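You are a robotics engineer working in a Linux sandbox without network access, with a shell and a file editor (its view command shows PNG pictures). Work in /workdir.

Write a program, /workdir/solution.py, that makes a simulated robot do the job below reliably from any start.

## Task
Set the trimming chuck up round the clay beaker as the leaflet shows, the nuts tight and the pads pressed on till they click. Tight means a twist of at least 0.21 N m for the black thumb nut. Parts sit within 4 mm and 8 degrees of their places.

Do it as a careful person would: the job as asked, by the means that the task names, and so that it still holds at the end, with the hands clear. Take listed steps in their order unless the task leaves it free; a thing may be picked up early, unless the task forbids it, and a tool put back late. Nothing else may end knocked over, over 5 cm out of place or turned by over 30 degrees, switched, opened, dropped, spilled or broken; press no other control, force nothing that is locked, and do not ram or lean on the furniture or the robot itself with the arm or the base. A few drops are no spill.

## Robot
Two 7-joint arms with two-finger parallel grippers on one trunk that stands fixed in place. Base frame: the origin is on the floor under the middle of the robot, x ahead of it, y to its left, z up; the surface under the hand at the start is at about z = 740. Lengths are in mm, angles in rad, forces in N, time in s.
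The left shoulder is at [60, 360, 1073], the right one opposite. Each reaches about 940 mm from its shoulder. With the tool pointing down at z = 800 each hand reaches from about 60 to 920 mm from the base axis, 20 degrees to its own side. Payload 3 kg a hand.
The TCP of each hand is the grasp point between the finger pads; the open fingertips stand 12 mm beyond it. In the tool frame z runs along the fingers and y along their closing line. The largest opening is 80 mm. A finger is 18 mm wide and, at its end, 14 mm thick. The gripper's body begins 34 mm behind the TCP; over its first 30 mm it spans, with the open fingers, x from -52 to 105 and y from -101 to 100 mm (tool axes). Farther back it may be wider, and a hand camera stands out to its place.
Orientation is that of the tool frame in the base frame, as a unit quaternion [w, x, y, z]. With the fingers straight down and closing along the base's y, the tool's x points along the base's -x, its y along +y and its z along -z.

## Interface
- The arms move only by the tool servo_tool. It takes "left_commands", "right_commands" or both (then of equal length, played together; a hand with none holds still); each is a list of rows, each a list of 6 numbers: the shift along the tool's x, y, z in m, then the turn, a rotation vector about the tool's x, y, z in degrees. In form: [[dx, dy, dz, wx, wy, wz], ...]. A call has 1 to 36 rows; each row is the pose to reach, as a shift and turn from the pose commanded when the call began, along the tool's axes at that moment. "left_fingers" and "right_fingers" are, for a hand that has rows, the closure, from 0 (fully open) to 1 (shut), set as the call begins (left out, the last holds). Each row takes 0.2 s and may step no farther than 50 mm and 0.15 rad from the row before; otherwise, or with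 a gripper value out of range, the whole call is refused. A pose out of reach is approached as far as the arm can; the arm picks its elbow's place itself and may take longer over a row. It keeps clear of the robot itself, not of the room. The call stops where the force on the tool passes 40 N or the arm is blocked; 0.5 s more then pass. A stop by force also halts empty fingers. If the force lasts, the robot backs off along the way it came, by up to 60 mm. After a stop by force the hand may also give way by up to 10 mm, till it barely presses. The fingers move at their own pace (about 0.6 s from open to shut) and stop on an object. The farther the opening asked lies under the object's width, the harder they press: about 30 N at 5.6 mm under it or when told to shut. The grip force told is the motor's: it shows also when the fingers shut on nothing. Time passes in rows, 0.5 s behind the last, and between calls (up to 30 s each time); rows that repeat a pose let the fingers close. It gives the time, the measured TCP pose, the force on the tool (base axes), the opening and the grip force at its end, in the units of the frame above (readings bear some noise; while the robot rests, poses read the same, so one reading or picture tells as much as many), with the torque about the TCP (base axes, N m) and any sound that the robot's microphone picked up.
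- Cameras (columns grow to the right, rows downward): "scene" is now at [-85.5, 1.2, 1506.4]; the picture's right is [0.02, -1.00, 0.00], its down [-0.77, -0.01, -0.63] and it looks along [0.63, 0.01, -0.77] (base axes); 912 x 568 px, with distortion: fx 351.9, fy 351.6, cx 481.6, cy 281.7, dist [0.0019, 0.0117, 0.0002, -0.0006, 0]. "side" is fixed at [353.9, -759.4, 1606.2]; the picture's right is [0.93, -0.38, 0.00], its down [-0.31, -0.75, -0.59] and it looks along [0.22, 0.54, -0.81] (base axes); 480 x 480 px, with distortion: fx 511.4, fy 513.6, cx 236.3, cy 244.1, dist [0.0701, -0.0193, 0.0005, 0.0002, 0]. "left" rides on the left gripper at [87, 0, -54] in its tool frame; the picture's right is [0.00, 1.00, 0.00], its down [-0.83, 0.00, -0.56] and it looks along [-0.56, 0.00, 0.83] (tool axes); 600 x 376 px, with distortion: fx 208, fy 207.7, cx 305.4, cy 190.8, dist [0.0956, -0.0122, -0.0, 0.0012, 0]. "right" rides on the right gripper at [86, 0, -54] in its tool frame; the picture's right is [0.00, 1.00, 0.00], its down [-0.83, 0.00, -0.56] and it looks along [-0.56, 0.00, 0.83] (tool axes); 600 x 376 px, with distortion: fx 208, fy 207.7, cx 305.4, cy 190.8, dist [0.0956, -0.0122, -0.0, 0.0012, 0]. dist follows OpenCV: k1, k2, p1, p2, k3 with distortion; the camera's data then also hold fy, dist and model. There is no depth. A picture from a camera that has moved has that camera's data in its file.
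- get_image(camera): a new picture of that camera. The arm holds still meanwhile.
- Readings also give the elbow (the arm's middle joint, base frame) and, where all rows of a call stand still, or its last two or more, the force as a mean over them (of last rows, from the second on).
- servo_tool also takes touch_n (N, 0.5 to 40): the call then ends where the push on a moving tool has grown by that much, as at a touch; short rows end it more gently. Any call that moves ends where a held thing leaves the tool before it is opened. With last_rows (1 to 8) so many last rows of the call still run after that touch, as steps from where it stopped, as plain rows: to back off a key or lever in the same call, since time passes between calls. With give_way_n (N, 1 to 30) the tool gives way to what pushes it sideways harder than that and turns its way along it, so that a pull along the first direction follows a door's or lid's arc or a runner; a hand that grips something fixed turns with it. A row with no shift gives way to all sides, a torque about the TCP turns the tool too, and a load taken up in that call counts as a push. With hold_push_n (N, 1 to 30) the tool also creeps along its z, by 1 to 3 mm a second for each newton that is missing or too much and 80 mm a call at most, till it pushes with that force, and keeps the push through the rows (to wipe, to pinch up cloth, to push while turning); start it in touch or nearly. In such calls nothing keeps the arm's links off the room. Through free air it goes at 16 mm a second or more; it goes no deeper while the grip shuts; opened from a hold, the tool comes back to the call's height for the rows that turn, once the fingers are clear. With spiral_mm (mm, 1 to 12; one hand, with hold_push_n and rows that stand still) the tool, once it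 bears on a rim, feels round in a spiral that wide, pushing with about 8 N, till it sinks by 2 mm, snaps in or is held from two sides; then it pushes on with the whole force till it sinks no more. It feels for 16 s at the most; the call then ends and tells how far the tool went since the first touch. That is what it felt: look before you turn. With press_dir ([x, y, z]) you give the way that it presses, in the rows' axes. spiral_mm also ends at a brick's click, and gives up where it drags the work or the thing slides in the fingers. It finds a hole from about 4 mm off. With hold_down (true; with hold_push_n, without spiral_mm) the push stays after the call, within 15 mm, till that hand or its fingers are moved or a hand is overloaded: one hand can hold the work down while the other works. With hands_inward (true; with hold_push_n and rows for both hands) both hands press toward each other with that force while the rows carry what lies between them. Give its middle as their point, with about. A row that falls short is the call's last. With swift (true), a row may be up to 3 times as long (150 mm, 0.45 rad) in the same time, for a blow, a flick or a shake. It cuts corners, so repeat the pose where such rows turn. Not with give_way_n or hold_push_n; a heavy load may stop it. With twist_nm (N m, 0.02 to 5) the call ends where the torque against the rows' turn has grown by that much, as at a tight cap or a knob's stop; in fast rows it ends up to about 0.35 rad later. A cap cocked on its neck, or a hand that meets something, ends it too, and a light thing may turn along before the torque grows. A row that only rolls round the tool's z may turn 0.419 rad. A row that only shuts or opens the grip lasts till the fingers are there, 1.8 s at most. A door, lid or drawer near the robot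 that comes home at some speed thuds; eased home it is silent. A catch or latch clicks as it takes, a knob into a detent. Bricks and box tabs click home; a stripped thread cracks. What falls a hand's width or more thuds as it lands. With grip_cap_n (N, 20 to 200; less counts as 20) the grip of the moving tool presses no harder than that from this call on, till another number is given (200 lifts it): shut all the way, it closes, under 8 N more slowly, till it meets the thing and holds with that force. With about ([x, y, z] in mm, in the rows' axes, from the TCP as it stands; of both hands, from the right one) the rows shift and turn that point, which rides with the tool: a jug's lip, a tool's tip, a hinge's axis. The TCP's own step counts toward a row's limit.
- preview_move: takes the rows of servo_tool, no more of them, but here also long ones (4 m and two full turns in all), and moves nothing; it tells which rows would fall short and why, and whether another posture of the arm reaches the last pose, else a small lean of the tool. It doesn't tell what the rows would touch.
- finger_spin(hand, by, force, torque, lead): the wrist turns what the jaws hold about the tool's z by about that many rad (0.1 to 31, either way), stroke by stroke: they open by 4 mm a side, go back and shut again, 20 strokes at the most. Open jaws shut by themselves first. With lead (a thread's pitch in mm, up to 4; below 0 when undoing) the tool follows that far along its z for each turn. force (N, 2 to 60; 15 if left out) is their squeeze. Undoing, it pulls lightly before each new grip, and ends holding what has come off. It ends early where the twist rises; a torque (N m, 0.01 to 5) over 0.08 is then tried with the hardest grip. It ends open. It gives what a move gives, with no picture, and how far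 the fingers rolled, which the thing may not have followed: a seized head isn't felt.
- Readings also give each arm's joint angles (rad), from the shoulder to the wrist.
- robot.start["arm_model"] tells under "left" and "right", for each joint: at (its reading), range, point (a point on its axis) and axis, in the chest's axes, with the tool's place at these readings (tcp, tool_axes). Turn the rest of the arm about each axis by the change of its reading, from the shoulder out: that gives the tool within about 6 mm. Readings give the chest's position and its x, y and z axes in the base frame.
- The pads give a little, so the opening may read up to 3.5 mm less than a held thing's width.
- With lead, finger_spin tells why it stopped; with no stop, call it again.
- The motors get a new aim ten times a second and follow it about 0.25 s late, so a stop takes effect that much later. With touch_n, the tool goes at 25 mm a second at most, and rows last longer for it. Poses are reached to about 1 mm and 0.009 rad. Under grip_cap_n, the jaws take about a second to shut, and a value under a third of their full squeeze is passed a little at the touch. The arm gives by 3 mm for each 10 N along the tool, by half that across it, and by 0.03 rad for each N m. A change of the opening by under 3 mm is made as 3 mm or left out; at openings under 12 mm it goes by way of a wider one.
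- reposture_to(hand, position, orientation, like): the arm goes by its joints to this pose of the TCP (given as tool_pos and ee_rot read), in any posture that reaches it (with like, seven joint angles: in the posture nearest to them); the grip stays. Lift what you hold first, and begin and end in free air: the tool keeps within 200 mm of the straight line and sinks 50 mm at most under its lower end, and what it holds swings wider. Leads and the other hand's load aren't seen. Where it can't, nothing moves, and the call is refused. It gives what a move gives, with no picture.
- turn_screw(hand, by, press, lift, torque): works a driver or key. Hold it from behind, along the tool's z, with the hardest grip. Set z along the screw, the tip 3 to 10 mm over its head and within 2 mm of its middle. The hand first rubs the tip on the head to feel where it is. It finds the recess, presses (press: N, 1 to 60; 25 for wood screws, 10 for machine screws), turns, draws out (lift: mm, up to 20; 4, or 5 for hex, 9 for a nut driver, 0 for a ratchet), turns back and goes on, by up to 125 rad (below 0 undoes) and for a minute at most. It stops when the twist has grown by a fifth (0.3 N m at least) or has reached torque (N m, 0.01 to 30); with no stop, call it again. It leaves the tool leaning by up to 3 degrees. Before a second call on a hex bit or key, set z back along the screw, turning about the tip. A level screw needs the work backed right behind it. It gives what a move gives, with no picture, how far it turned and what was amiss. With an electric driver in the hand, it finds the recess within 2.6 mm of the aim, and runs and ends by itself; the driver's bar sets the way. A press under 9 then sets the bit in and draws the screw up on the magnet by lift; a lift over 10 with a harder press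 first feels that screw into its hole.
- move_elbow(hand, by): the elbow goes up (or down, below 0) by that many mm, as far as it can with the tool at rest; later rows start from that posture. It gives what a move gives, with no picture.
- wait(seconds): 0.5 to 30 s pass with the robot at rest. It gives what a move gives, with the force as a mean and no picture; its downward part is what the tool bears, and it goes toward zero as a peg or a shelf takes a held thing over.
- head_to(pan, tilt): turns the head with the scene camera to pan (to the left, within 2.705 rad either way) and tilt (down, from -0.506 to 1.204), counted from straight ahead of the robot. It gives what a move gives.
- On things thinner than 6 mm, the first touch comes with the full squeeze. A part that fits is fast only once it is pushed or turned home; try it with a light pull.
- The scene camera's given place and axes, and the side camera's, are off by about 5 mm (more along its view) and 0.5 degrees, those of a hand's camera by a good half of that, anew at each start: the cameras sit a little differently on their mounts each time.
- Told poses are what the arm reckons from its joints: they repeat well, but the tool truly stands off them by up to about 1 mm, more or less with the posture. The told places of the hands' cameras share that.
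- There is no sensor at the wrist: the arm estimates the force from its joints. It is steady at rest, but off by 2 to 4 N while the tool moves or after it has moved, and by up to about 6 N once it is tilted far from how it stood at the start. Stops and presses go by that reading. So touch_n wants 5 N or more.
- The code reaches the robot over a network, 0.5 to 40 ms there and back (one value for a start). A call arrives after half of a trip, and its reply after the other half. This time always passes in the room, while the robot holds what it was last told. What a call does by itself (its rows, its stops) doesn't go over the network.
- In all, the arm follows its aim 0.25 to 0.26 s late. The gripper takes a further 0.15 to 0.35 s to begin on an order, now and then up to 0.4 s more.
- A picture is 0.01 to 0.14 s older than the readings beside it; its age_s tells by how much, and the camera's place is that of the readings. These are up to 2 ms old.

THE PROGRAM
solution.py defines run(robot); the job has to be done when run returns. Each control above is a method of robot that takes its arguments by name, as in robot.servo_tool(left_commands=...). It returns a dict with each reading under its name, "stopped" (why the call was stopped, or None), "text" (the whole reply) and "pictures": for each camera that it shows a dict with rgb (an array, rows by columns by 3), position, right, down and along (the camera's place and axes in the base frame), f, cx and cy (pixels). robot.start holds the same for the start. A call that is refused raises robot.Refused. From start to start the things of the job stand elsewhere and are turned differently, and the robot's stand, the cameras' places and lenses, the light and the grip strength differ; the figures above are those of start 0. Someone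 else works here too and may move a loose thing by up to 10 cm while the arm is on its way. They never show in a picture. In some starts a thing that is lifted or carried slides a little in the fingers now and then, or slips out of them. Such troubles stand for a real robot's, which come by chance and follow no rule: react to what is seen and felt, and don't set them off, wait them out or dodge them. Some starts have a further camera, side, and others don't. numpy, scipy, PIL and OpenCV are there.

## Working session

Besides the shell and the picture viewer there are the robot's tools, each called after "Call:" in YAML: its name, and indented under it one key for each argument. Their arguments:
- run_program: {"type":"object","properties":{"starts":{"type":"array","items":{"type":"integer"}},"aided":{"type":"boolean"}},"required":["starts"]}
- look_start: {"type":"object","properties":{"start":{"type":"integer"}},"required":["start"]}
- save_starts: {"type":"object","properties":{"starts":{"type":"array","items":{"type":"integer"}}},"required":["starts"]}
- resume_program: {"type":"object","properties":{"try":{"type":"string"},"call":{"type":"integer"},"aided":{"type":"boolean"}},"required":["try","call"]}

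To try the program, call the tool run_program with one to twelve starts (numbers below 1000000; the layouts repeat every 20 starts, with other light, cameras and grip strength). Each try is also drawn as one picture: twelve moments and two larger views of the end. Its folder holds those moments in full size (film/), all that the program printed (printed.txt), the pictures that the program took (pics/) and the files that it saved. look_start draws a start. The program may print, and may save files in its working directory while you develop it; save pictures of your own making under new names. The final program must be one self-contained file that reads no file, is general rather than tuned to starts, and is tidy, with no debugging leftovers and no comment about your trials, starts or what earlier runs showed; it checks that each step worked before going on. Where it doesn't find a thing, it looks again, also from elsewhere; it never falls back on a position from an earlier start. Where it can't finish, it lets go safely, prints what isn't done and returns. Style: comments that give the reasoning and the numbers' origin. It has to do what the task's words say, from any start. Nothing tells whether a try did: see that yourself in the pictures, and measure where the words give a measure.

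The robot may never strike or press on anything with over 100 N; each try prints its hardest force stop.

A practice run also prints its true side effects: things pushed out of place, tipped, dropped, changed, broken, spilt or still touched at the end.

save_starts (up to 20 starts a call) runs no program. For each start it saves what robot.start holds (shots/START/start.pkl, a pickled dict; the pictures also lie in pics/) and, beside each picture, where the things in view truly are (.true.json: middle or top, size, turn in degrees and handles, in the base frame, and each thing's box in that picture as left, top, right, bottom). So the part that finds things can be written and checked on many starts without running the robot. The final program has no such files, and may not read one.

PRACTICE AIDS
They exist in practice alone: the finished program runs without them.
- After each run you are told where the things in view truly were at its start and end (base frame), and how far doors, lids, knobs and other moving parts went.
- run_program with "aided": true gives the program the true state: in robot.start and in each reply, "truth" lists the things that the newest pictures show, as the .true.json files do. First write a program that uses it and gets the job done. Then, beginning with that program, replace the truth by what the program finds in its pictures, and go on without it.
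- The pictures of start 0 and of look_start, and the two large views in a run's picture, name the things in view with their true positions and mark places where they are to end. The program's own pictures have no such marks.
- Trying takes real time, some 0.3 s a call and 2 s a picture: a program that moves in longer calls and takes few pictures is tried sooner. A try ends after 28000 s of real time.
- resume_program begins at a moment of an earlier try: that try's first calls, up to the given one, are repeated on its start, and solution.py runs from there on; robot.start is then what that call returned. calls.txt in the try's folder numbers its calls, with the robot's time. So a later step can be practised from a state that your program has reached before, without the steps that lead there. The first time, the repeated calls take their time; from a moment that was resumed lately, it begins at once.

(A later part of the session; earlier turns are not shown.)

```bash
cd /workdir; cat src/50_finding.py
```

```text
# ----------------------------------------------------------------------------
# Finding things
# ----------------------------------------------------------------------------

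CELL = 3.0
SURE = 0.62  # a part in plain view scores 0.6 to 0.9; wood grain, shadows and wrong poses stay under 0.5
JUST_LEFT = 0.28  # this is enough for a part that the hand itself has left there


def level_grid(low, high, height):
    x, y = np.meshgrid(np.arange(low[0], high[0], CELL), np.arange(low[1], high[1], CELL), indexing='ij')
    return np.stack([x, y, np.full_like(x, height)], -1)


def tile(place):
    return place + level_grid((-30, -30), (30, 30), 0).reshape(-1, 3)


def level_map(grid, views, images, masks):
    """The mean over the views of what their images show at a level grid, and how many views see each cell."""
    total = weight = 0
    for view, image, mask in zip(views, images, masks):
        uv = view.project(grid)
        seen = view.contains(uv) & (sample(mask, uv) == 0)
        total, weight = total + seen * sample(image, uv), weight + seen
    return total / np.maximum(weight, 1), weight


def spots(values, seen, inner, outer, strictness=1.0):
    """How far the values in an inner ring round each cell exceed those in an outer one (pairs of radii)."""
    size = int(outer[1] / CELL)
    radii = CELL * np.hypot(*np.mgrid[-size:size + 1, -size:size + 1])
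    means = []
    for start, end in (inner, outer):
        kernel = (radii >= start) & (radii <= end)
        kernel, weight = (kernel / kernel.sum()).astype(np.float32), (seen > 0).astype(np.float32)
        means.append(cv2.filter2D(weight * values.astype(np.float32), -1, kernel)
                     / np.maximum(cv2.filter2D(weight, -1, kernel), 0.5))
    return means[0] - strictness * means[1]


def peaks(grid, values, apart, least):
    """The grid's places with the highest values, highest first."""
    values = values.copy()
    while values.max() > least:
        place = grid[np.unravel_index(values.argmax(), values.shape)]
        yield place
        values[np.linalg.norm(grid - place, axis=-1) < apart] = least


def find_plate(views, low, high):
    """The plate is a disc that gives more blue light than the wood round it. Gives how well it fits, and it."""
    grid = level_grid(np.subtract(low, 160), np.add(high, 160), PLATE_TOP)
    blues = [np.log(view.rgb[..., 2] + np.float32(6)) for view in views]
    values, seen = level_map(grid, views, [blue - np.median(blue) for blue in blues],
                             [view.cover(view.screens, 3) for view in views])
    inside = ((grid[..., :2] >= low) & (grid[..., :2] <= high)).all(-1)
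    found = []
    for place in itertools.islice(peaks(grid, inside * spots(values, seen, (100, 119), (121, 140)), 40, 0.02), 3):
        plate = fit(Body(PLATE, pose(place)), views, springs((9, 9, 0.01), 0.01), reaches=(7, 5, 3), coarse=True)
        turns = [Body(PLATE, plate.frame @ pose(rotation=turn(Z, yaw))) for yaw in range(-60, 60, 3)]
        plate = max(turns, key=lambda body: agreement(body, views, coarse=True, slack=2))
        plate = fit(plate, views, springs((5, 5, 0.01), (0.01, 0.01, 3)), reaches=(3, 2), coarse=True)
        found.append((agreement(plate, views, coarse=True, slack=2), plate))
    return max(found, key=lambda pair: pair[0], default=(0, None))


def white_of(view, plate):
    """The colour of the bare plate in this camera, as gains of red, green and blue."""
    points = to_world(plate.frame, level_grid((-70, -70), (70, 70), 0))
    colour = np.median(sample(view.rgb, view.project(points)).reshape(-1, 3), 0)
    return colour / colour[1]


def largest_patch(mask):
    labels, count = ndimage.label(ndimage.binary_opening(mask, iterations=3))
    return labels == 1 + np.bincount(labels.ravel(), minlength=2)[1:].argmax()


class Bench:
    """What is known of the things on the bench."""

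    def __init__(self, plate):
        self.plate, self.loose, self.fitted = plate, [], []
        self.board = pose((*plate.frame[:2, 3], BOARD_TOP), turn(Z, heading(plate.frame[:3, 0])))
        self.floors = [Body(Shape(Block((-2000, -2000, 0), (2000, 2000, TABLE_TOP))), np.eye(4)),
                       Body(Shape(Block((*BOARD_LOW, -12), (*BOARD_HIGH, 0))), self.board)]
        self.holders = [Body(RACK, self.board)] + [Body(PEG, self.board @ pose(at)) for at in PEGS]
        self.bystanders, self.failed_poses = [], []

    def things(self, *without):
        """All that can hide a part."""
        return [body for body in [self.plate, *self.holders, *self.loose, *self.fitted] if body not in without]

    def obstacles(self, *without):
        return self.floors + self.bystanders + self.things(*without)

    def missing(self, kind):
        return kind.count - sum(body.kind is kind for body in self.loose + self.fitted)

    def note_bump(self, tool):
        """The hand did not get to this pose. Someone may have moved a loose thing there, from up to 100 mm away."""
        self.failed_poses.append(tool)
        for part in self.loose:
            part.checked &= np.linalg.norm((part.middle - tool[:3, 3])[:2]) > 180

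    def misses_at(self, place, within=40):
        return sum(np.linalg.norm((failed[:3, 3] - place)[:2]) < within for failed in self.failed_poses)

    def misses_with(self, tool):
        return sum(np.linalg.norm(strain_of(tool, failed, np.zeros(3))) < 25 for failed in self.failed_poses)

    def stowed(self, kind):
        """The parts of this kind as they would sit in those of their holders that are vacant."""
        seats = [self.board @ pose(seat) for seat in {POST: RACK_HOLES, WASHER: PEGS + 12 * Z}[kind]]
        seats += [jaw.frame @ pose(JAW_POST_HOLE * X) for jaw in self.fitted if jaw.kind is JAW and kind is POST]
        return [part for part in (Body(kind.shape, seat, kind) for seat in seats)
                if all(np.linalg.norm(part.middle - body.middle) > 8 for body in self.loose + self.fitted)]

    def loosen(self, part):
        self.fitted.remove(part)
        self.loose.append(part)
        part.checked, part.least_score = True, JUST_LEFT

    def move_plate(self, frame):
        """The plate lies loose, and what is fitted goes with it."""
        for body in self.fitted:
            body.frame = frame @ inverse(self.plate.frame) @ body.frame
        self.plate.frame = frame

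    def note_bystanders(self, scene):
        """Finds the cloth and the leaflet in the scene camera's view."""
        middle = self.board[:2, 3]
        grid = level_grid(middle + (-200, -600), middle + (350, 750), TABLE_TOP + 2)
        uv = scene.project(grid)
        cloth = largest_patch(sample(scene.likeness('orange'), uv) > 0.5)
        if cloth.sum() * CELL ** 2 > 100 ** 2:
            self.bystanders.append(Body(Shape(Heap(grid, cloth, slope=0.7)), np.eye(4)))
        # The leaflet's foot is the near border of the large white or grey patch behind the board.
        paper = np.maximum(sample(scene.likeness('grey'), uv), sample(scene.likeness('white'), uv)) > 0.5
        paper = largest_patch(paper & (grid[..., 0] > middle[0] + BOARD_HIGH[0]) & (np.abs(grid[..., 1] - middle[1]) < 550))
        columns = np.flatnonzero(paper.any(0))
        foot = pose(to_world(self.board, (BOARD_HIGH[0] + 10, -240, TABLE_TOP - BOARD_TOP)))
        if len(columns) * CELL > 300:
            x, y, _ = grid[paper.argmax(0)[columns], columns].T
            slope, intercept = stats.siegelslopes(x, y)
            along = y[np.abs(slope * y + intercept - x) < 8]
            centre = (along.min() + along.max()) / 2
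            foot = pose((slope * centre + intercept, centre, TABLE_TOP), turn(Z, -np.degrees(np.arctan(slope))))
        self.bystanders.append(Body(LEAFLET, foot))

    def is_open(self, points):
        """Whether the points lie over the table, but not by or under the leaflet."""
        xy = to_local(self.board, points)[..., :2]
        behind, aside, _ = np.moveaxis(to_local(self.bystanders[-1].frame, points), -1, 0)
        return ((xy > TABLE_LOW + 6) & (xy < TABLE_HIGH - 6)).all(-1) & ((behind < -10) | (np.abs(aside) > 240))

    def ground(self, points):
        """The height of a fitted part, the plate, a peg's shoulder, the rack, the board or the table under the points."""
        xy = to_local(self.board, points)[..., :2]
        on_plate = np.linalg.norm((points - self.plate.middle)[..., :2], axis=-1) < 120
        on_peg, in_hole = (np.any([np.linalg.norm(xy - at[:2], axis=-1) < radius for at in centres], 0)
                           for centres, radius in ((PEGS, 7), (RACK_HOLES, 6)))
        on_rack = ((xy > RACK.low[:2]) & (xy < RACK.high[:2])).all(-1) & ~in_hole
        on_board = ((xy > BOARD_LOW) & (xy < BOARD_HIGH)).all(-1)
        heights = np.select([on_plate, on_peg, on_rack, on_board],
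                            [PLATE_TOP + SEAT, BOARD_TOP + 12, BOARD_TOP + RACK.high[2], BOARD_TOP], TABLE_TOP)
        for body in self.fitted if on_plate.any() else ():
            across = (points - body.top)[..., :2] @ body.frame[:2, :2] / body.shape.high[:2]
            under = np.linalg.norm(across, np.inf if body.kind is JAW else 2, axis=-1) < 1
            heights = np.maximum(heights, under * body.top[2])
        return heights

    def rested(self, kind, place, rotation, level=None):
        """A part turned so, with its middle over the place. It rests on nothing higher than the level, or the ground there."""
        body = Body(kind.shape, pose(place - rotation @ kind.shape.middle, rotation), kind)
        body.frame[2, 3] += np.max(np.minimum(self.ground(body.skin), level or self.ground(place)) - body.skin[:, 2])
        return body

    def lying_posts(self, place):
        """The middles and axes of posts in a tile round the place, turned every way. Each leans so that it lies lowest."""
        ways = np.tile([turn(Z, yaw) @ X for yaw in range(0, 180, 9)], (len(tile(place)), 1))
        middles, along, slopes = np.repeat(tile(place), 20, 0), np.linspace(-32, 32, 14), np.radians(range(-55, 56, 5))
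        cells = (middles + along[:, None, None] * ways - place + 66)[..., 1::-1] / CELL
        ground = sample(np.float32(self.ground(place + level_grid((-66, -66), (67, 67), 0))), cells.round())
        heights = np.array([(ground - np.float32(along[:, None] * np.tan(slope)))[np.abs(along) < 35 * np.cos(slope)].max(0)
                            + POST.width / 2 / np.cos(slope) for slope in slopes])
        middles[:, 2], slope = heights.min(0), slopes[heights.argmin(0)]
        steady = np.abs(slope) < slopes[-1]
        return middles[steady], unit(ways + np.outer(np.tan(slope), Z))[steady]

    def guesses(self, kind, place):
        """The ways in which a part may rest here: upright, tilted over the board's edge, leaning, lying or upside down."""
        around = place + 0.8 * kind.shape.radius * np.array([X, Y, -X, -Y])
        drop = (self.ground(around).max() - self.ground(around)) @ unit(around - place)
        tilts = [turn(unit(np.cross(Z, drop)), tilt) for tilt in (0, 12, 24)] if np.linalg.norm(drop) > 1 else [np.eye(3)]
        if kind is JAW:
            rotations = [tilt @ turn(Z, yaw) for tilt in tilts + [turn(X, 0)] for yaw in range(0, 180, 10)]
            rotations += [turn(Z, yaw) @ turn(lean) for lean in (90 * X, 25 * Y, -25 * Y) for yaw in range(0, 180, 10)]
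        else:
            sideways = {NUT: (65, 90), MAT: (25, 50), WASHER: (20, 60), POST: (), CONE: (105,)}.get(kind, (90,))
            rotations = tilts + [turn(Z, yaw) @ turn(Y, tilt) for tilt in sideways for yaw in range(0, 360, 15)]
            rotations += [] if kind.reversible else [turn(Y, 180)]
        levels = set(self.ground(np.vstack([place, around])))
        return [self.rested(kind, place, rotation, level) for rotation in rotations for level in levels]


def reversed_pose(body, axis):
    """The body turned by half a turn about one of its axes, through its middle."""
    flip = turn(axis, 180)
    return Body(body.shape, body.frame @ pose(body.shape.middle - flip @ body.shape.middle, flip), body.kind)


def jammed_parts(kind, mouth):
    """The ways in which a part may hang askew in the mouth of its place."""
    tilts = [turn(turn(Z, yaw) @ Y, tilt) for tilt in (10, 19, 28, 40, 55) for yaw in range(0, 360, 15)]
    return [Body(kind.shape, mouth @ pose(rotation=tilt) @ pose(-5 * Z), kind) for tilt in tilts]


def mean_seen(samples):
    """For each candidate, the mean of its samples that the views show; less where they show few."""
    values = np.hstack(samples)
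    return np.nansum(values, 1) / (np.isfinite(values).sum(1) + values.shape[1] / len(samples) / 2)


def gleams(body):
    """Whether it is a post that lies or leans far, and so mirrors the lamps in a streak."""
    return body.kind is POST and abs(body.axis[2]) < 0.8


@functools.lru_cache(8)
def background(bench, view):
    """The floor and the leaflet, which are as grey as some of the parts."""
    return ~bench.is_open(view.on_level(TABLE_TOP)) | view.cover(bench.bystanders[-1:])


class Search:
    """The search for one kind of part in some views, among other things that are known.

    Those are blanked out, except the bare plate and the fitted parts under the level, on which the part may lie.
    """

    def __init__(self, bench, kind, views, others, level):
        self.bench, self.kind, self.views, self.others = bench, kind, views, others
        beneath = [body for body in bench.fitted if body.top[2] < level and body.kind.shade != kind.shade]
        known = [Body(PINS_AND_RAILS, body.frame) if body is bench.plate else body for body in others if body not in beneath]
        alike = [bench.plate] if kind.colour in ('grey', 'white') else []
        self.outline_masks = {view: view.cover(known + view.screens, 1) | background(bench, view) for view in views}
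        self.masks = {view: mask | view.cover(alike, 1) for view, mask in self.outline_masks.items()}
        greys = [body for body in known if not body.kind or body.kind.shade == 'grey']
        self.gleam_masks = {view: view.cover(greys + view.screens, 1) | background(bench, view) for view in views}

    def mirrors(self, middle):
        """Whether the part's colour tells nothing here: steel looks like the plate, and a standing post mirrors the wood."""
        return (self.kind in STEEL) & (middle[..., 2] > BOARD_TOP + 18)

    def places(self, low, high):
        """Patches of the kind's colour and about its size."""
        shape, colour = self.kind.shape, self.kind.colour
        grid = level_grid(low, high, 0)
        grid[..., 2] = np.maximum(self.bench.ground(grid), BOARD_TOP - 6) + min(shape.high[2], self.kind.width) / 2
        values, seen = level_map(grid, self.views, [view.likeness(colour) for view in self.views], self.masks.values())
        scores = spots(values, seen, (0, self.kind.width / 2), (shape.radius, shape.radius + 12), 1.5)
        return (place for place in peaks(grid, scores, shape.radius, 0.08)
                if all(body.distance(place[None])[0] > 0 for body in self.bench.bystanders))

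    def gleam(self, middles, axes):
        return mean_seen([view.gleam(middles, axes, mask) for view, mask in self.gleam_masks.items()])

    def standing(self, place):
        """How clear the outline of the upright part is at best in a 60 mm tile round the place, and the part there."""
        feet = tile(place)
        feet[:, 2] = self.bench.ground(feet)
        # Within the tile the part is seen from about one side, so the same edges make its outline.
        body = Body(self.kind.shape, pose(feet.mean(0)))
        merit = mean_seen([view.edge_clarity(body, feet - feet.mean(0), mask) for view, mask in self.outline_masks.items()])
        return merit.max(), Body(self.kind.shape, pose(feet[merit.argmax()]), self.kind)

    def lying(self, place):
        """The same for the gleam of a post that lies or leans."""
        middles, axes = self.bench.lying_posts(place)
        merit = self.gleam(middles, axes)
        frame = pose(middles[merit.argmax()], swing(Z, axes[merit.argmax()])) @ pose(-POST.shape.middle)
        return merit.max(), Body(POST.shape, frame, POST)

    def outlined(self, places):
        """The parts that are likeliest by their outline alone in the vacant holders and the tiles round the places."""
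        for body in self.bench.stowed(self.kind) if self.kind in STEEL else ():
            if np.linalg.norm((places - body.middle)[:, :2], axis=1).min() < 45:
                yield body
                views, mouth = self.best_views(body.middle), shifted(body.frame, (20 if self.kind is POST else 7) * Z)
                yield max(jammed_parts(self.kind, mouth), key=lambda part: agreement(part, views, coarse=True, slack=2))
        for find, count in [(self.lying, 8)] * (self.kind is POST) + [(self.standing, 40)]:
            yield from (body for _, body in sorted(map(find, places), key=lambda pair: -pair[0])[:count])

    def patches(self, body, view):
        """In a window round the body: the pixels of its outline, and those of its colour in or near that."""
        inside = view.cover([body])
        x, y, width, height = cv2.boundingRect(inside)
        rim = 2 + min(width, height) // 4
        window = np.s_[max(y - rim, 0):y + height + rim, max(x - rim, 0):x + width + rim]
        free, near = 1 - self.masks[view][window], cv2.dilate(inside[window], np.ones((2 * rim + 1,) * 2))
        return np.float32(inside[window] * free), view.likeness(self.kind.colour)[window] * free * near

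    def overlap(self, body, views):
        """Intersection over union of the two patches."""
        patches = [self.patches(body, view) for view in views]
        return sum(np.sum(a * b) for a, b in patches) / (sum(np.sum(np.maximum(a, b)) for a, b in patches) + 20)

    def centred(self, body, views):
        """The body, slid at its height till the middles of the two patches meet."""
        for _ in range(6):
            rows, offsets = [1e-3 * np.eye(2)], [np.zeros(2)]
            for view in views:
                moments = [cv2.moments(patch) for patch in self.patches(body, view)]
                if min(m['m00'] for m in moments) > 10:
                    outline, colour = (np.array([m['m10'], m['m01']]) / m['m00'] for m in moments)
                    rows.append(np.transpose(view.project(body.middle + [X, Y]) - view.project(body.middle)))
                    offsets.append(colour - outline)
            step = np.linalg.lstsq(np.vstack(rows), np.concatenate(offsets), rcond=None)[0]
            body = Body(body.shape, shifted(body.frame, (*step, 0)), self.kind)
            if np.linalg.norm(step) < 1:
                break
        return body

    def score(self, body, views):
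        """Edges and colour count alike.

        A part is unlikely to float, to stand on its head, to sink into things, or to be where the fingers found nothing.
        """
        room = clearance(body.skin, self.bench.floors + self.others, 8)
        doubt = 0.15 * ramp(room, 1.5, 8) + 0.035 * (body.axis[2] < -0.7) + 0.3 * ramp(-room, 2, 7)
        doubt += 0.04 * self.bench.misses_at(body.middle) + (not self.bench.is_open(body.middle))
        edges, colour = agreement(body, views, self.others, coarse=True), self.overlap(body, views)
        if gleams(body):
            colour = max(colour, *self.gleam(body.middle[None], body.axis[None]))
        elif self.mirrors(body.middle):
            colour = max(colour, edges)
        return (edges + colour) / 2 - doubt

    def best_views(self, place, count=3):
        masks = self.outline_masks if self.mirrors(place) else self.masks

        def worth(view):
            uv = view.project(place + self.kind.shape.radius * np.array([X, Y, -X, -Y, 0 * Z]))
            return np.mean(view.contains(uv) & (sample(masks[view], uv) == 0)) / np.linalg.norm(view.eye - place)
        return [view for view in sorted(self.views, key=worth, reverse=True)[:count] if worth(view) > 0]

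    def refined(self, body, views, reaches=(4, 3, 2, 1.3)):
        if not gleams(body):
            return fit(body, views, springs((5, 5, 1.5), 8), self.others, reaches, coarse=True)
        # Its long sides fit anywhere along it, and its streaks may pass for them, so it is kept on a short rein.
        give = 0.1 if abs(body.axis[2]) < 0.03 else 1.5
        for longest in (16, 6):
            slid = [Body(POST.shape, shifted(body.frame, way * body.axis), POST) for way in range(-longest, longest + 1, 2)]
            body = max(slid, key=lambda body: self.score(body, views))
            body = fit(body, views, springs((2, 2, give), (2 * give, 2 * give, 4)), self.others, (2.5, 1.8, 1.3), coarse=True)
        return body

    def part_at(self, place, also=()):
        """How well the likeliest of the usual poses near the place and of some more fits, and the part in that pose."""
        views, also = self.best_views(place), [*also, *self.outlined([place])]  # a neighbour may have the same colour
        for _ in range(2):
            guesses = sorted(self.bench.guesses(self.kind, place), key=lambda body: -self.overlap(body, views))
            stances = {(round(body.axis[2], 2), round(body.middle[2] / 6)): body for body in guesses[::-1]}
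            guesses = [self.centred(body, views) for body in dict.fromkeys([*stances.values(), *guesses[:5]])]
            place = max(guesses, key=lambda body: self.overlap(body, views)).middle
        best = max([self.refined(body, views) for body in [*also, *guesses]], key=lambda body: self.score(body, views))
        best = max(best, self.refined(best, views, (9, 6, 4, 3, 2, 1.3)), key=lambda body: self.score(body, views))
        if self.kind is JAW or not self.kind.reversible:
            other_way = self.refined(reversed_pose(best, Z if self.kind is JAW else X), views, (2, 1.3))
            best = max(best, other_way, key=lambda body: self.score(body, views))
        return self.score(best, views), best

    def trials(self, low, high, ruled_out):
        """The same for each likely place in a stretch of the bench."""
        def untried(place):
            return all(np.linalg.norm(place - at) > 20 for at in ruled_out)

        # Steel parts are first sought by their outline, on and near the plate, the rack and the pegs.
        tiles = to_world(self.bench.board, list(itertools.product(range(-150, 151, 60), range(-390, 151, 60), [0])))
        for body in self.outlined(tiles) if self.kind in STEEL else ():
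            if untried(body.middle):
                views = self.best_views(body.middle)
                yield self.score(body := self.refined(body, views), views), body
        for place in itertools.islice(filter(untried, self.places(low, high)), 5):
            yield self.part_at(place)

    def measured(self, body):
        """The part, fitted finely. If it about stands upright, or as a post about lies flat, it does so exactly."""
        views, ground = self.best_views(body.middle), self.bench.ground(body.middle + 3 * np.array([X, Y, -X, -Y]))
        free = fit(body, views, springs((2, 2, 1), 4), self.others, reaches=(1.5, 1))
        if angle(free.axis, Z) < 10 and np.ptp(ground) == 0 and abs(free.frame[2, 3] - ground[0]) < 4:
            level = Body(body.shape, pose((*free.frame[:2, 3], ground[0]), swing(free.axis, Z) @ free.frame[:3, :3]), self.kind)
        elif self.kind is POST and abs(free.axis[2]) < 0.07 and abs(free.middle[2] - ground[0] - 4) < 2.5:
            level = self.bench.rested(POST, free.middle, swing(free.axis, free.axis * (1, 1, 0)) @ free.frame[:3, :3])
        else:
            return free
        return fit(level, views, springs((2, 2, 0.1), (0.05, 0.05, 3)), self.others, reaches=(1.5, 1, 1))


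def likeliest_part(bench, kind, views, low, high, ruled_out=()):
    """How well the likeliest part of this kind fits that isn't known yet, and that part. It may lie on the chuck."""
    best = 0, None
    for level in (0, np.inf) if bench.fitted else (0,):
        for trial in Search(bench, kind, views, bench.things(), level).trials(low, high, ruled_out):
            best = max(best, trial, key=lambda pair: pair[0])
            if best[0] > SURE:
                return best
    return best
```

```bash
cd /workdir; cat src/20_parts.py src/30_vision.py
```

```text
# ----------------------------------------------------------------------------
# The kit and the gripper, as measured in pictures.
# A part's origin is the middle of its foot, and its z points up once it is set up.
# ----------------------------------------------------------------------------

TABLE_TOP, BOARD_TOP, PLATE_TOP = 740.0, 752.0, 780.7
SEAT = 1.3  # parts come to rest this far above the plate's top as the cameras see it
STUD_CIRCLE, STUD_HEIGHT, PIN_HEIGHT = 94.3, 44.5, 30.2
JAW_STUD_HOLE, JAW_POST_HOLE = 22.5, -29.1
STATIONS = [pose(rotation=turn(Z, degrees)) for degrees in (0, 120, 240)]


def lathe(*outline):
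    return Shape(Lathe(outline))


def rod(radius, height, at=(0, 0, 0)):
    return Lathe([(0, 0), (radius, 0), (radius, height - 1), (radius - 1, height), (0, height)], at)


PINS = [rod(4, PIN_HEIGHT)] + [rod(3.9, STUD_HEIGHT, to_world(station, STUD_CIRCLE * X)) for station in STATIONS]
RAILS = [Block((45.9, side * 15.4, 0), (109.6, side * 18, 5), station) for station in STATIONS for side in (1, -1)]
PINS_AND_RAILS = Shape(*PINS, *RAILS)
PLATE = Shape(Lathe([(0, -11.4), (120, -11.4), (120, 0), (0, 0)]), *PINS, *RAILS, spacing=3)


def ramp(value, low, high):
    return np.clip((value - low) / (high - low), 0, 1)


# How well a pixel fits a colour, from 0 to 1. Red and yellow are log ratios of red to green and of green
# to blue, with the plate as white (the bench's wood has about 0.17 and 0.22); light is the log ratio to the wood.
COLOURS = {
    'blue': lambda red, yellow, light: ramp(-yellow, 0.1, 0.3) * ramp(-red, 0, 0.15),
    'red': lambda red, yellow, light: ramp(red, 0.5, 0.7),
    'orange': lambda red, yellow, light: ramp(red, 0.35, 0.5),
    'brass': lambda red, yellow, light: ramp(yellow - red, 0.45, 0.7),
    'tan': lambda red, yellow, light: (ramp(red + yellow, 0.55, 0.72) * ramp(-red, -0.7, -0.55)
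                                       * ramp(red - yellow, -0.9, -0.7)),
    'grey': lambda red, yellow, light: ramp(-red - yellow, -0.27, -0.15) * ramp(yellow, -0.25, -0.12),
    'black': lambda red, yellow, light: COLOURS['grey'](red, yellow, light) * ramp(-light, -0.1, 0.2),
    'white': lambda red, yellow, light: np.maximum(ramp(-red - yellow, -0.42, -0.25) * ramp(light, 0.15, 0.4),
                                                   COLOURS['grey'](red, yellow, light) * ramp(light, -0.5, -0.2)),
}


class Kind:
    """A kind of part. The fingers hold it by a band of heights, where it is widest, with the TCP at one of `grips`."""

    def __init__(self, name, count, colour, shape, width, band, grips, reversible=False):
        self.name, self.count, self.colour, self.shape = name, count, colour, shape
        self.width, self.band, self.grips, self.reversible = width, band, grips, reversible
        self.shade = 'grey' if colour in ('black', 'white') else colour  # what its colour may be taken for


MAT = Kind('cork mat', 1, 'tan', lathe((4.6, 0), (28.8, 0), (28.8, 11), (4.6, 11)),
           width=58, band=(0, 12), grips=(14,), reversible=True)
CONE = Kind('cone', 1, 'tan', lathe((4.5, 0), (22.5, 0), (22.5, 12), (15.5, 36.8), (4.5, 36.8)),
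            width=45, band=(0, 13), grips=(15,))
JAW = Kind('jaw', 3, 'blue',
           Shape(Block((-40.5, -14, 0), (40.5, 14, 17.6), bores=((JAW_POST_HOLE, 5.3), (JAW_STUD_HOLE, 4.6)))),
           width=28, band=(0, 18), grips=(18.5,), reversible=True)
WASHER = Kind('washer', 3, 'white', lathe((5.1, 0), (12, 0), (12, 3.4), (5.1, 3.4)),
              width=24, band=(0, 4), grips=(10.5, 8), reversible=True)
NUT = Kind('thumb nut', 3, 'black', lathe((3.9, 0), (8.5, 0), (8.5, 5.8), (14.7, 5.8), (14.7, 16.7), (3.9, 16.7)),
           width=29, band=(6, 17), grips=(15,))
POST = Kind('post', 3, 'grey', lathe((0, 0), (3.8, 0), (4.85, 1.2), (4.85, 68.8), (3.8, 70), (0, 70)),
            width=10, band=(1, 69), grips=(58, 65, 46, 35, 24, 12, 5), reversible=True)
PAD = Kind('pad', 3, 'red',
           lathe((5.5, 0), (10, 0), (11.45, 0.8), (11.45, 21.9), (9.3, 26.1), (0, 26.1), (0, 16), (5.5, 16)),
           width=23, band=(1, 22), grips=(16, 22))
BEAKER = Kind('beaker', 1, 'grey',
              lathe((24.5, 0), (28.8, 0), (28.8, 76), (22, 88), (16.3, 88), (16.3, 82), (0, 82), (0, 76), (24.5, 72)),
              width=57.5, band=(0, 76), grips=(80, 68, 25))
SPINNER = Kind('spinner', 1, 'brass',
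               lathe((0, 0), (12.6, 0), (14.1, 2.5), (14.1, 16.6), (12.6, 19.4), (7.9, 19.4), (6.5, 17.4), (0, 17.4)),
               width=28, band=(0, 16), grips=(19,))
STEEL = POST, WASHER

# The table and the kit's board, round the plate's middle, with the rack for the posts and the pegs for the washers.
TABLE_LOW, TABLE_HIGH = np.array([-220, -675]), np.array([550, 675])
BOARD_LOW, BOARD_HIGH = np.array([-180, -370]), np.array([140, 370])
RACK_HOLES = [(90, y, 0) for y in (-190, -245, -300)]
PEGS = [(15, y, 0) for y in (-170, -220, -270)]
RACK = Shape(Block((-324, -110, 0), (-166, -70, 22), pose(rotation=turn(Z, 90)), [(y, 5.5) for _, y, _ in RACK_HOLES]))
PEG = lathe((0, 0), (7, 0), (7, 12), (3.5, 12), (3.5, 19), (0, 19))
# The leaflet is an A3 card that leans back by 34 degrees; the block is a little larger and steeper.
LEAFLET = Shape(Block((0, -225, 0), (40, 225, 315), pose(rotation=turn(Y, 31))), spacing=50)


@functools.cache
def fingers(opening):
    """Both fingers in the tool frame: the pads, and the shanks that splay out behind them."""
    pieces = ((9, 0, 14, -7, 12), (10, 4, 22, -20, -7), (11, 10, 27, -36, -20))
    return Shape(*[Block((-x, side * (opening / 2 + inner), back), (x, side * (opening / 2 + outer), front))
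                   for x, inner, outer, back, front in pieces for side in (1, -1)])


# The gripper's body, the box on its back, the camera, its stalk and the wrist's flange.
HAND = Shape(Block((-24, -102, -60), (24, 102, -34)), Block((-31, -102, -113), (31, 102, -60)),
             Block((-52, -17, -84), (-25, 17, -47)),
             Block((-14, -21, -14), (14, 21, 14), pose((95, 0, -67), turn(Y, -34))),
             Block((-40, -12, -8), (30, 12, 8), pose((62, 0, -82), turn(Y, -25))),
             Block((-42, -42, -160), (42, 42, -113)))
HAND_SKIN = np.vstack([block.skin(9) for block in HAND.solids])


@functools.cache
def finger_skin(opening):
    return np.vstack([block.skin(4.7) for block in fingers(opening).solids])


def finger_edges(opening):
    """The lines on the finger pads that the hand's own camera sees clearly, as edge samples."""
    lines = (((8.54, 1.5, 9.72), (8.54, 12, 9.72)), ((-8.54, 3, -5.56), (-8.54, 7, -5.56)),
             ((8.54, 9.46, -2.5), (8.54, 9.46, 10.5)), ((-7, 8.2, -5.56), (7, 8.2, -5.56)),
             ((8.54, 14.5, -2.5), (8.54, 14.3, 10.5)))
    ends = [(np.array(line) + opening / 2 * Y) * (1, side, 1) for line in lines for side in (1, -1)]
    return np.vstack([edge_samples(np.linspace(a, b, 10), unit(b - a), X, X, CREASE) for a, b in ends])


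# ----------------------------------------------------------------------------
# Fitting shapes to pictures
# ----------------------------------------------------------------------------

# Edges are sought in brightness and two colour differences. The latter count more,
# because shadows and wood grain hardly show in them.
EDGE_CHANNELS = np.array([[0.3, 0.5, 0.2], [0.9, -0.9, 0.0], [-0.4, -0.4, 0.8]], np.float32)


def told_camera(picture):
    axes = np.column_stack([picture['right'], picture['down'], picture['along']])
    return pose(picture['position'], Rotation.from_matrix(axes).as_matrix())


def sample(image, uv):
    """The image at sub-pixel places, for any array of places."""
    flat = uv.reshape(-1, 2).astype(np.float32)
    padded = np.resize(flat, (-(-len(flat) // 1024), 1024, 2))
    values = cv2.remap(image, padded, None, cv2.INTER_LINEAR, borderMode=cv2.BORDER_REPLICATE)
    return values.reshape((-1,) + image.shape[2:])[:len(flat)].reshape(uv.shape[:-1] + image.shape[2:])


def hidden(eye, points, bodies, margin=-0.3):
    """Which points, seen from the eye, lie behind one of the bodies, or come within the margin of doing so."""
    result = np.zeros(len(points), bool)
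    length = np.linalg.norm(eye - points, axis=1)
    way = (eye - points) / length[:, None]
    for body in bodies:
        along = np.sum((body.middle - points) * way, 1)
        miss = np.linalg.norm(points + along[:, None] * way - body.middle, axis=1)
        reach = body.shape.radius + max(margin, 0)
        ask = np.flatnonzero((miss < reach) & (along > -reach) & ~result)
        if len(ask):
            first = np.maximum(along[ask] - reach, 1.0 + 2 * max(margin, 0))
            last = np.maximum(np.minimum(along[ask] + reach, length[ask]), first)
            t = np.linspace(first, last, min(int(reach) + 8, 90), axis=1)
            path = points[ask, None] + t[..., None] * way[ask, None]
            result[ask] = body.distance(path, within=max(margin, 0) + 0.1).min(1) < margin
    return result


class View:
    """A picture with its camera; for a hand's camera also the tool's pose and the fingers, which hide things."""

    def __init__(self, picture, tool=None, mount=None, opening=0.0, white=np.ones(3)):
        self.frame = told_camera(picture) if tool is None else tool @ mount
        self.tool, self.opening, self.white, self.tints = tool, opening, white, {}
        self.screens = [] if tool is None else [Body(fingers(round(opening)), tool)]
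        self.focal = np.array([picture['f'], picture.get('fy', picture['f'])])
        self.centre = np.array([picture['cx'], picture['cy']])
        self.lens = np.array(picture.get('dist', np.zeros(5)), float)
        self.rgb = np.asarray(picture['rgb'])
        self.size = np.array(self.rgb.shape[1::-1])
        self.channels = cv2.GaussianBlur(self.rgb.astype(np.float32) @ EDGE_CHANNELS.T, (0, 0), 0.6)

    @property
    def eye(self):
        return self.frame[:3, 3]

    def project(self, points):
        p = to_local(self.frame, points)
        x, y = (p[..., i] / np.maximum(p[..., 2], 1e-3) for i in (0, 1))
        k1, k2, p1, p2, k3 = self.lens
        r2 = np.minimum(x * x + y * y, 4.0)  # the lens's polynomial folds back far outside the picture
        gain = 1 + r2 * (k1 + r2 * (k2 + r2 * k3))
        x, y = np.clip(x, -4, 4), np.clip(y, -4, 4)
        bent = [x * gain + 2 * p1 * x * y + p2 * (r2 + 2 * x * x), y * gain + 2 * p2 * x * y + p1 * (r2 + 2 * y * y)]
        return np.stack(bent, -1) * self.focal + self.centre

    def on_level(self, height):
        """For each pixel, the point of this level that lies behind it."""
        flat = (np.mgrid[:self.size[0], :self.size[1]].T - self.centre) / self.focal
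        flat = cv2.undistortPoints(flat.reshape(-1, 1, 2), np.eye(3), self.lens).reshape(flat.shape)
        rays = flat @ self.frame[:3, :2].T + self.frame[:3, 2]
        return self.eye + rays * (height - self.eye[2]) / np.minimum(rays[..., 2:], -1e-3)

    def likeness(self, colour):
        """A picture of how well each pixel fits the colour."""
        key = colour, tuple(self.white)
        if key not in self.tints:
            logs = np.log(cv2.GaussianBlur(self.rgb.astype(np.float32), (0, 0), 0.8) / self.white + 6)
            red, yellow = logs[..., 0] - logs[..., 1], logs[..., 1] - logs[..., 2]
            wood = (np.abs(red - 0.17) < 0.08) & (np.abs(yellow - 0.22) < 0.13)
            light = logs[..., 1] - np.median(logs[..., 1][wood] if wood.mean() > 0.02 else logs[..., 1])
            self.tints[key] = COLOURS[colour](red, yellow, light).astype(np.float32)
        return self.tints[key]

    def cover(self, bodies, grown=0):
        """A picture that is 1 where these bodies would be seen."""
        mask = np.zeros(self.size[::-1], np.uint8)
        for body in bodies:
            for points in body.shape.hulls:
                points = to_world(body.frame, points)
                points = points[to_local(self.frame, points)[:, 2] > 5]
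                if len(points) > 2:
                    cv2.fillConvexPoly(mask, cv2.convexHull(np.round(8 * self.project(points)).astype(np.int32)), 1, shift=3)
        return cv2.dilate(mask, np.ones((2 * grown + 1,) * 2)) if grown else mask

    def contains(self, uv, margin=3):
        return ((uv > margin) & (uv < self.size - 1 - margin)).all(-1)

    def facing_edges(self, body, coarse):
        """Indices of the edge samples that the body shows to this camera."""
        edges = body.shape.edges(coarse)
        toward = to_local(body.frame, self.eye) - edges[:, :3]
        first, second = (np.sum(toward * edges[:, i:i + 3], 1) > 0 for i in (6, 9))
        index = np.flatnonzero(np.where(edges[:, 12] == CREASE, first | second, first ^ second))
        return index[~hidden(self.eye, to_world(body.frame, edges[index, :3]), [body])]

    def visible_edges(self, body, others=(), coarse=False):
        """Those of them that are in the picture and that nothing hides."""
        index = self.facing_edges(body, coarse)
        points = to_world(body.frame, body.shape.edges(coarse)[index, :3])
        keep = self.contains(self.project(points))
        keep[keep] = ~hidden(self.eye, points[keep], [*others, *self.screens], margin=0.7)
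        return index[keep]

    def edge_clarity(self, body, shifts, mask):
        """How clear a step lies under each of the body's edge samples, for each shift of it; NaN where none can be seen."""
        edges = body.shape.edges(True)[self.facing_edges(body, True)]
        points, ahead = to_world(body.frame, edges[:, :3]), to_world(body.frame, edges[:, :3] + edges[:, 3:6])
        normal = unit(self.project(ahead) - self.project(points))[:, ::-1] * (1, -1)
        uv = self.project(points + shifts[:, None])
        first, second = (sample(self.channels, uv + side * normal) for side in (1.2, -1.2))
        step = np.linalg.norm(first - second, axis=-1) / ((first[..., 0] + second[..., 0]) / 2 + 25)
        return np.where(self.contains(uv) & (sample(mask, uv) == 0), step ** 2 / (step ** 2 + 0.1 ** 2), np.nan)

    def gleam(self, middles, axes, mask):
        """The same for the bright streak between two dark ones, at some places along each of these lying posts."""
        across = self.project(middles + unit(np.cross(axes, middles - self.eye))) - self.project(middles)
        uv = self.project(middles[:, None] + np.linspace(-30, 30, 7)[:, None] * axes[:, None])
        light = sample(self.rgb.min(-1), uv + np.linspace(-5.4, 5.4, 9)[:, None, None, None] * across[:, None]) + np.float32(25)
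        flanks = np.maximum(np.minimum.accumulate(light), np.minimum.accumulate(light[::-1])[::-1])
        ridge = (light / flanks - 1)[2:-2].max(0)
        return np.where(self.contains(uv) & (sample(mask, uv) == 0), ridge ** 2 / (ridge ** 2 + 0.2 ** 2), np.nan)

    def edge_marks(self, frame, edges, reach):
        """Looks across each edge sample for the picture's edge, about `reach` pixels either way.

        Gives the sample's place, the pixels that it crosses per mm of motion (a vector),
        the pixels to go, and how clear that edge is, from 0 to 1.
        """
        points = to_world(frame, edges[:, :3])
        uv = self.project(points)
        slopes = np.stack([self.project(points + 0.1 * axis) - uv for axis in (X, Y, Z)], -1) / 0.1
        tangent = unit(np.einsum('nij,nj->ni', slopes, edges[:, 3:6] @ frame[:3, :3].T))
        normal = tangent[:, ::-1] * (1, -1)
        count = int(np.ceil(4 * reach)) + 3
        offsets = np.arange(-count, count + 1) * 0.5
        line = uv[:, None] + offsets[:, None] * normal[:, None]
        profile = sum(sample(self.channels, line + side * tangent[:, None]) for side in (-1, 0, 1)) / 3
        # A step counts relative to the brightness round it, so shaded edges weigh as lit ones do.
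        step = np.linalg.norm(profile[:, 2:] - profile[:, :-2], axis=2) / (profile[..., 0].mean(1)[:, None] + 25)
        peak = (step[:, 1:-1] >= step[:, 2:]) & (step[:, 1:-1] > step[:, :-2])
        merit = peak * np.sqrt(step[:, 1:-1]) * np.exp(-0.5 * (offsets[2:-2] / reach) ** 2)
        best, rows = merit.argmax(1), np.arange(len(points))
        before, top, after = (step[rows, best + i] for i in range(3))
        offset = offsets[best + 2] + 0.25 * np.clip((after - before) / np.maximum(2 * top - before - after, 1e-6), -1, 1)
        clarity = peak[rows, best] * top ** 2 / (top ** 2 + 0.05 ** 2)
        return points, np.einsum('ni,nij->nj', normal, slopes), offset, clarity


def motion_rows(points, gain, origin):
    """Pixels crossed per mm of shift along, and per degree of turn about, the base axes at the origin."""
    return np.column_stack([gain, np.radians(np.cross(points - origin, gain))])


def moved(frame, motion, origin):
    rotation = turn(motion[3:])
    return pose(origin + motion[:3] + rotation @ (frame[:3, 3] - origin), rotation @ frame[:3, :3])


def robust_solve(rows, offsets, clarity, reach, stiffness, strain):
    """Least squares in which stray edges fade out and springs hold the motion near -strain."""
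    motion = np.zeros(rows.shape[1])
    for scale in (1.0, 0.7, 0.5, 0.4):
        # Neighbouring samples err together, so each counts as a measure of only 1.2 pixels' worth.
        weights = clarity / (1 + ((offsets - rows @ motion) / (scale * reach)) ** 2) ** 2 / 1.2 ** 2
        weighted = rows.T * weights
        motion = np.linalg.solve(weighted @ rows + stiffness, weighted @ offsets - stiffness @ strain)
    return motion, weighted @ rows + stiffness


def springs(shift, rotation, axes=np.eye(3)):
    """Stiffness of a belief that is good to so many mm along, and degrees about, these axes."""
    result = np.zeros((6, 6))
    for block, spread in ((slice(0, 3), shift), (slice(3, 6), rotation)):
        result[block, block] = axes / np.broadcast_to(spread, 3) ** 2 @ axes.T
    return result


def strain_of(frame, rest, middle):
    """How far a body has shifted and turned from its pose of rest, at its middle."""
    return np.r_[to_world(frame, middle) - to_world(rest, middle), turn_vector(frame[:3, :3] @ rest[:3, :3].T)]


def fit(body, views, stiffness, others=(), reaches=(3, 2, 1.3, 1), coarse=False, rest=None):
    """The body, moved till its edges lie on those of the pictures. Springs tie it to where it was."""
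    rest = body.frame if rest is None else rest
    body, edges = Body(body.shape, body.frame, body.kind), body.shape.edges(coarse)
    for reach in reaches:
        marks = [view.edge_marks(body.frame, edges[index], reach)
                 for view in views if len(index := view.visible_edges(body, others, coarse))]
        if not marks:
            break
        points, gain, offsets, clarity = (np.concatenate(column) for column in zip(*marks))
        motion, _ = robust_solve(motion_rows(points, gain, body.middle), offsets, clarity, reach, stiffness,
                                 strain_of(body.frame, rest, body.shape.middle))
        body.frame = moved(body.frame, motion, body.middle)
    return body


def agreement(body, views, others=(), coarse=False, slack=0.7):
    """The share of the body's visible edges that the pictures bear out, to about `slack` pixels."""
    edges = body.shape.edges(coarse)
    marks = [view.edge_marks(body.frame, edges[index], 2 * slack)[2:]
             for view in views if len(index := view.visible_edges(body, others, coarse))]
    if not marks:
        return 0.0
    offsets, clarity = (np.concatenate(column) for column in zip(*marks))
    return np.sum(clarity * np.exp(-0.5 * (offsets / slack) ** 2)) / (len(offsets) + 5)


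def calibrate(views, mount, plate):
    """The true mount of a hand camera and the plate's pose, from views of the plate and the fingers.

    The fingers tie the camera to the tool; the plate, seen from several sides, fixes its turn.
    """
    told, first = mount, pose((*plate.frame[:2, 3], PLATE_TOP), turn(Z, heading(plate.frame[:3, 0])))
    stiffness = linalg.block_diag(springs(3, 0.25), springs((8, 8, 0.07), (0.03, 0.03, 3)))
    plate, edges = Body(PLATE, first), PLATE.edges()

    def camera_rows(view, points, gain):
        rows = -motion_rows(points, gain, view.eye)
        return (rows.reshape(-1, 3) @ view.tool[:3, :3]).reshape(-1, 6)

    def finger_match(shift):
        total = 0
        for view in views:
            view.frame = view.tool @ mount
            _, _, offsets, clarity = view.edge_marks(view.tool @ pose(-shift), finger_edges(view.opening), 1.5)
            total += np.sum(clarity * np.exp(-0.5 * (offsets / 1.2) ** 2))
        return total

    for stage, reach in enumerate((9, 7, 5, 4, 3, 2, 2, 1.5, 1.2, 1, 1)):
        if stage == 5:
            # The fingers' lines lie close together, so first try shifts across the line of sight.
            trials = [mount[:3, :3] @ (a, b, 0) for a in np.arange(-4, 4.1) for b in np.arange(-6, 6.1)]
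            mount = shifted(mount, max(trials, key=finger_match))
        rows, offsets, clarity = [], [], []
        for view in views:
            view.frame = view.tool @ mount
            points, gain, offset, clear = view.edge_marks(plate.frame, edges[view.visible_edges(plate)], reach)
            rows.append(np.hstack([camera_rows(view, points, gain), motion_rows(points, gain, plate.frame[:3, 3])]))
            offsets.append(offset)
            clarity.append(clear)
            if stage >= 5:
                points, gain, offset, clear = view.edge_marks(view.tool, finger_edges(view.opening), reach)
                rows.append(np.hstack([camera_rows(view, points, gain), np.zeros((len(points), 6))]))
                offsets.append(offset)
                clarity.append(3 * clear)
        strain = np.r_[strain_of(mount, told, np.zeros(3)), strain_of(plate.frame, first, np.zeros(3))]
        motion, _ = robust_solve(np.vstack(rows), np.concatenate(offsets), np.concatenate(clarity), reach, stiffness, strain)
        mount = moved(mount, motion[:6], mount[:3, 3])
        plate.frame = moved(plate.frame, motion[6:], plate.frame[:3, 3])
    for view in views:
        view.frame = view.tool @ mount
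    return mount, plate
```

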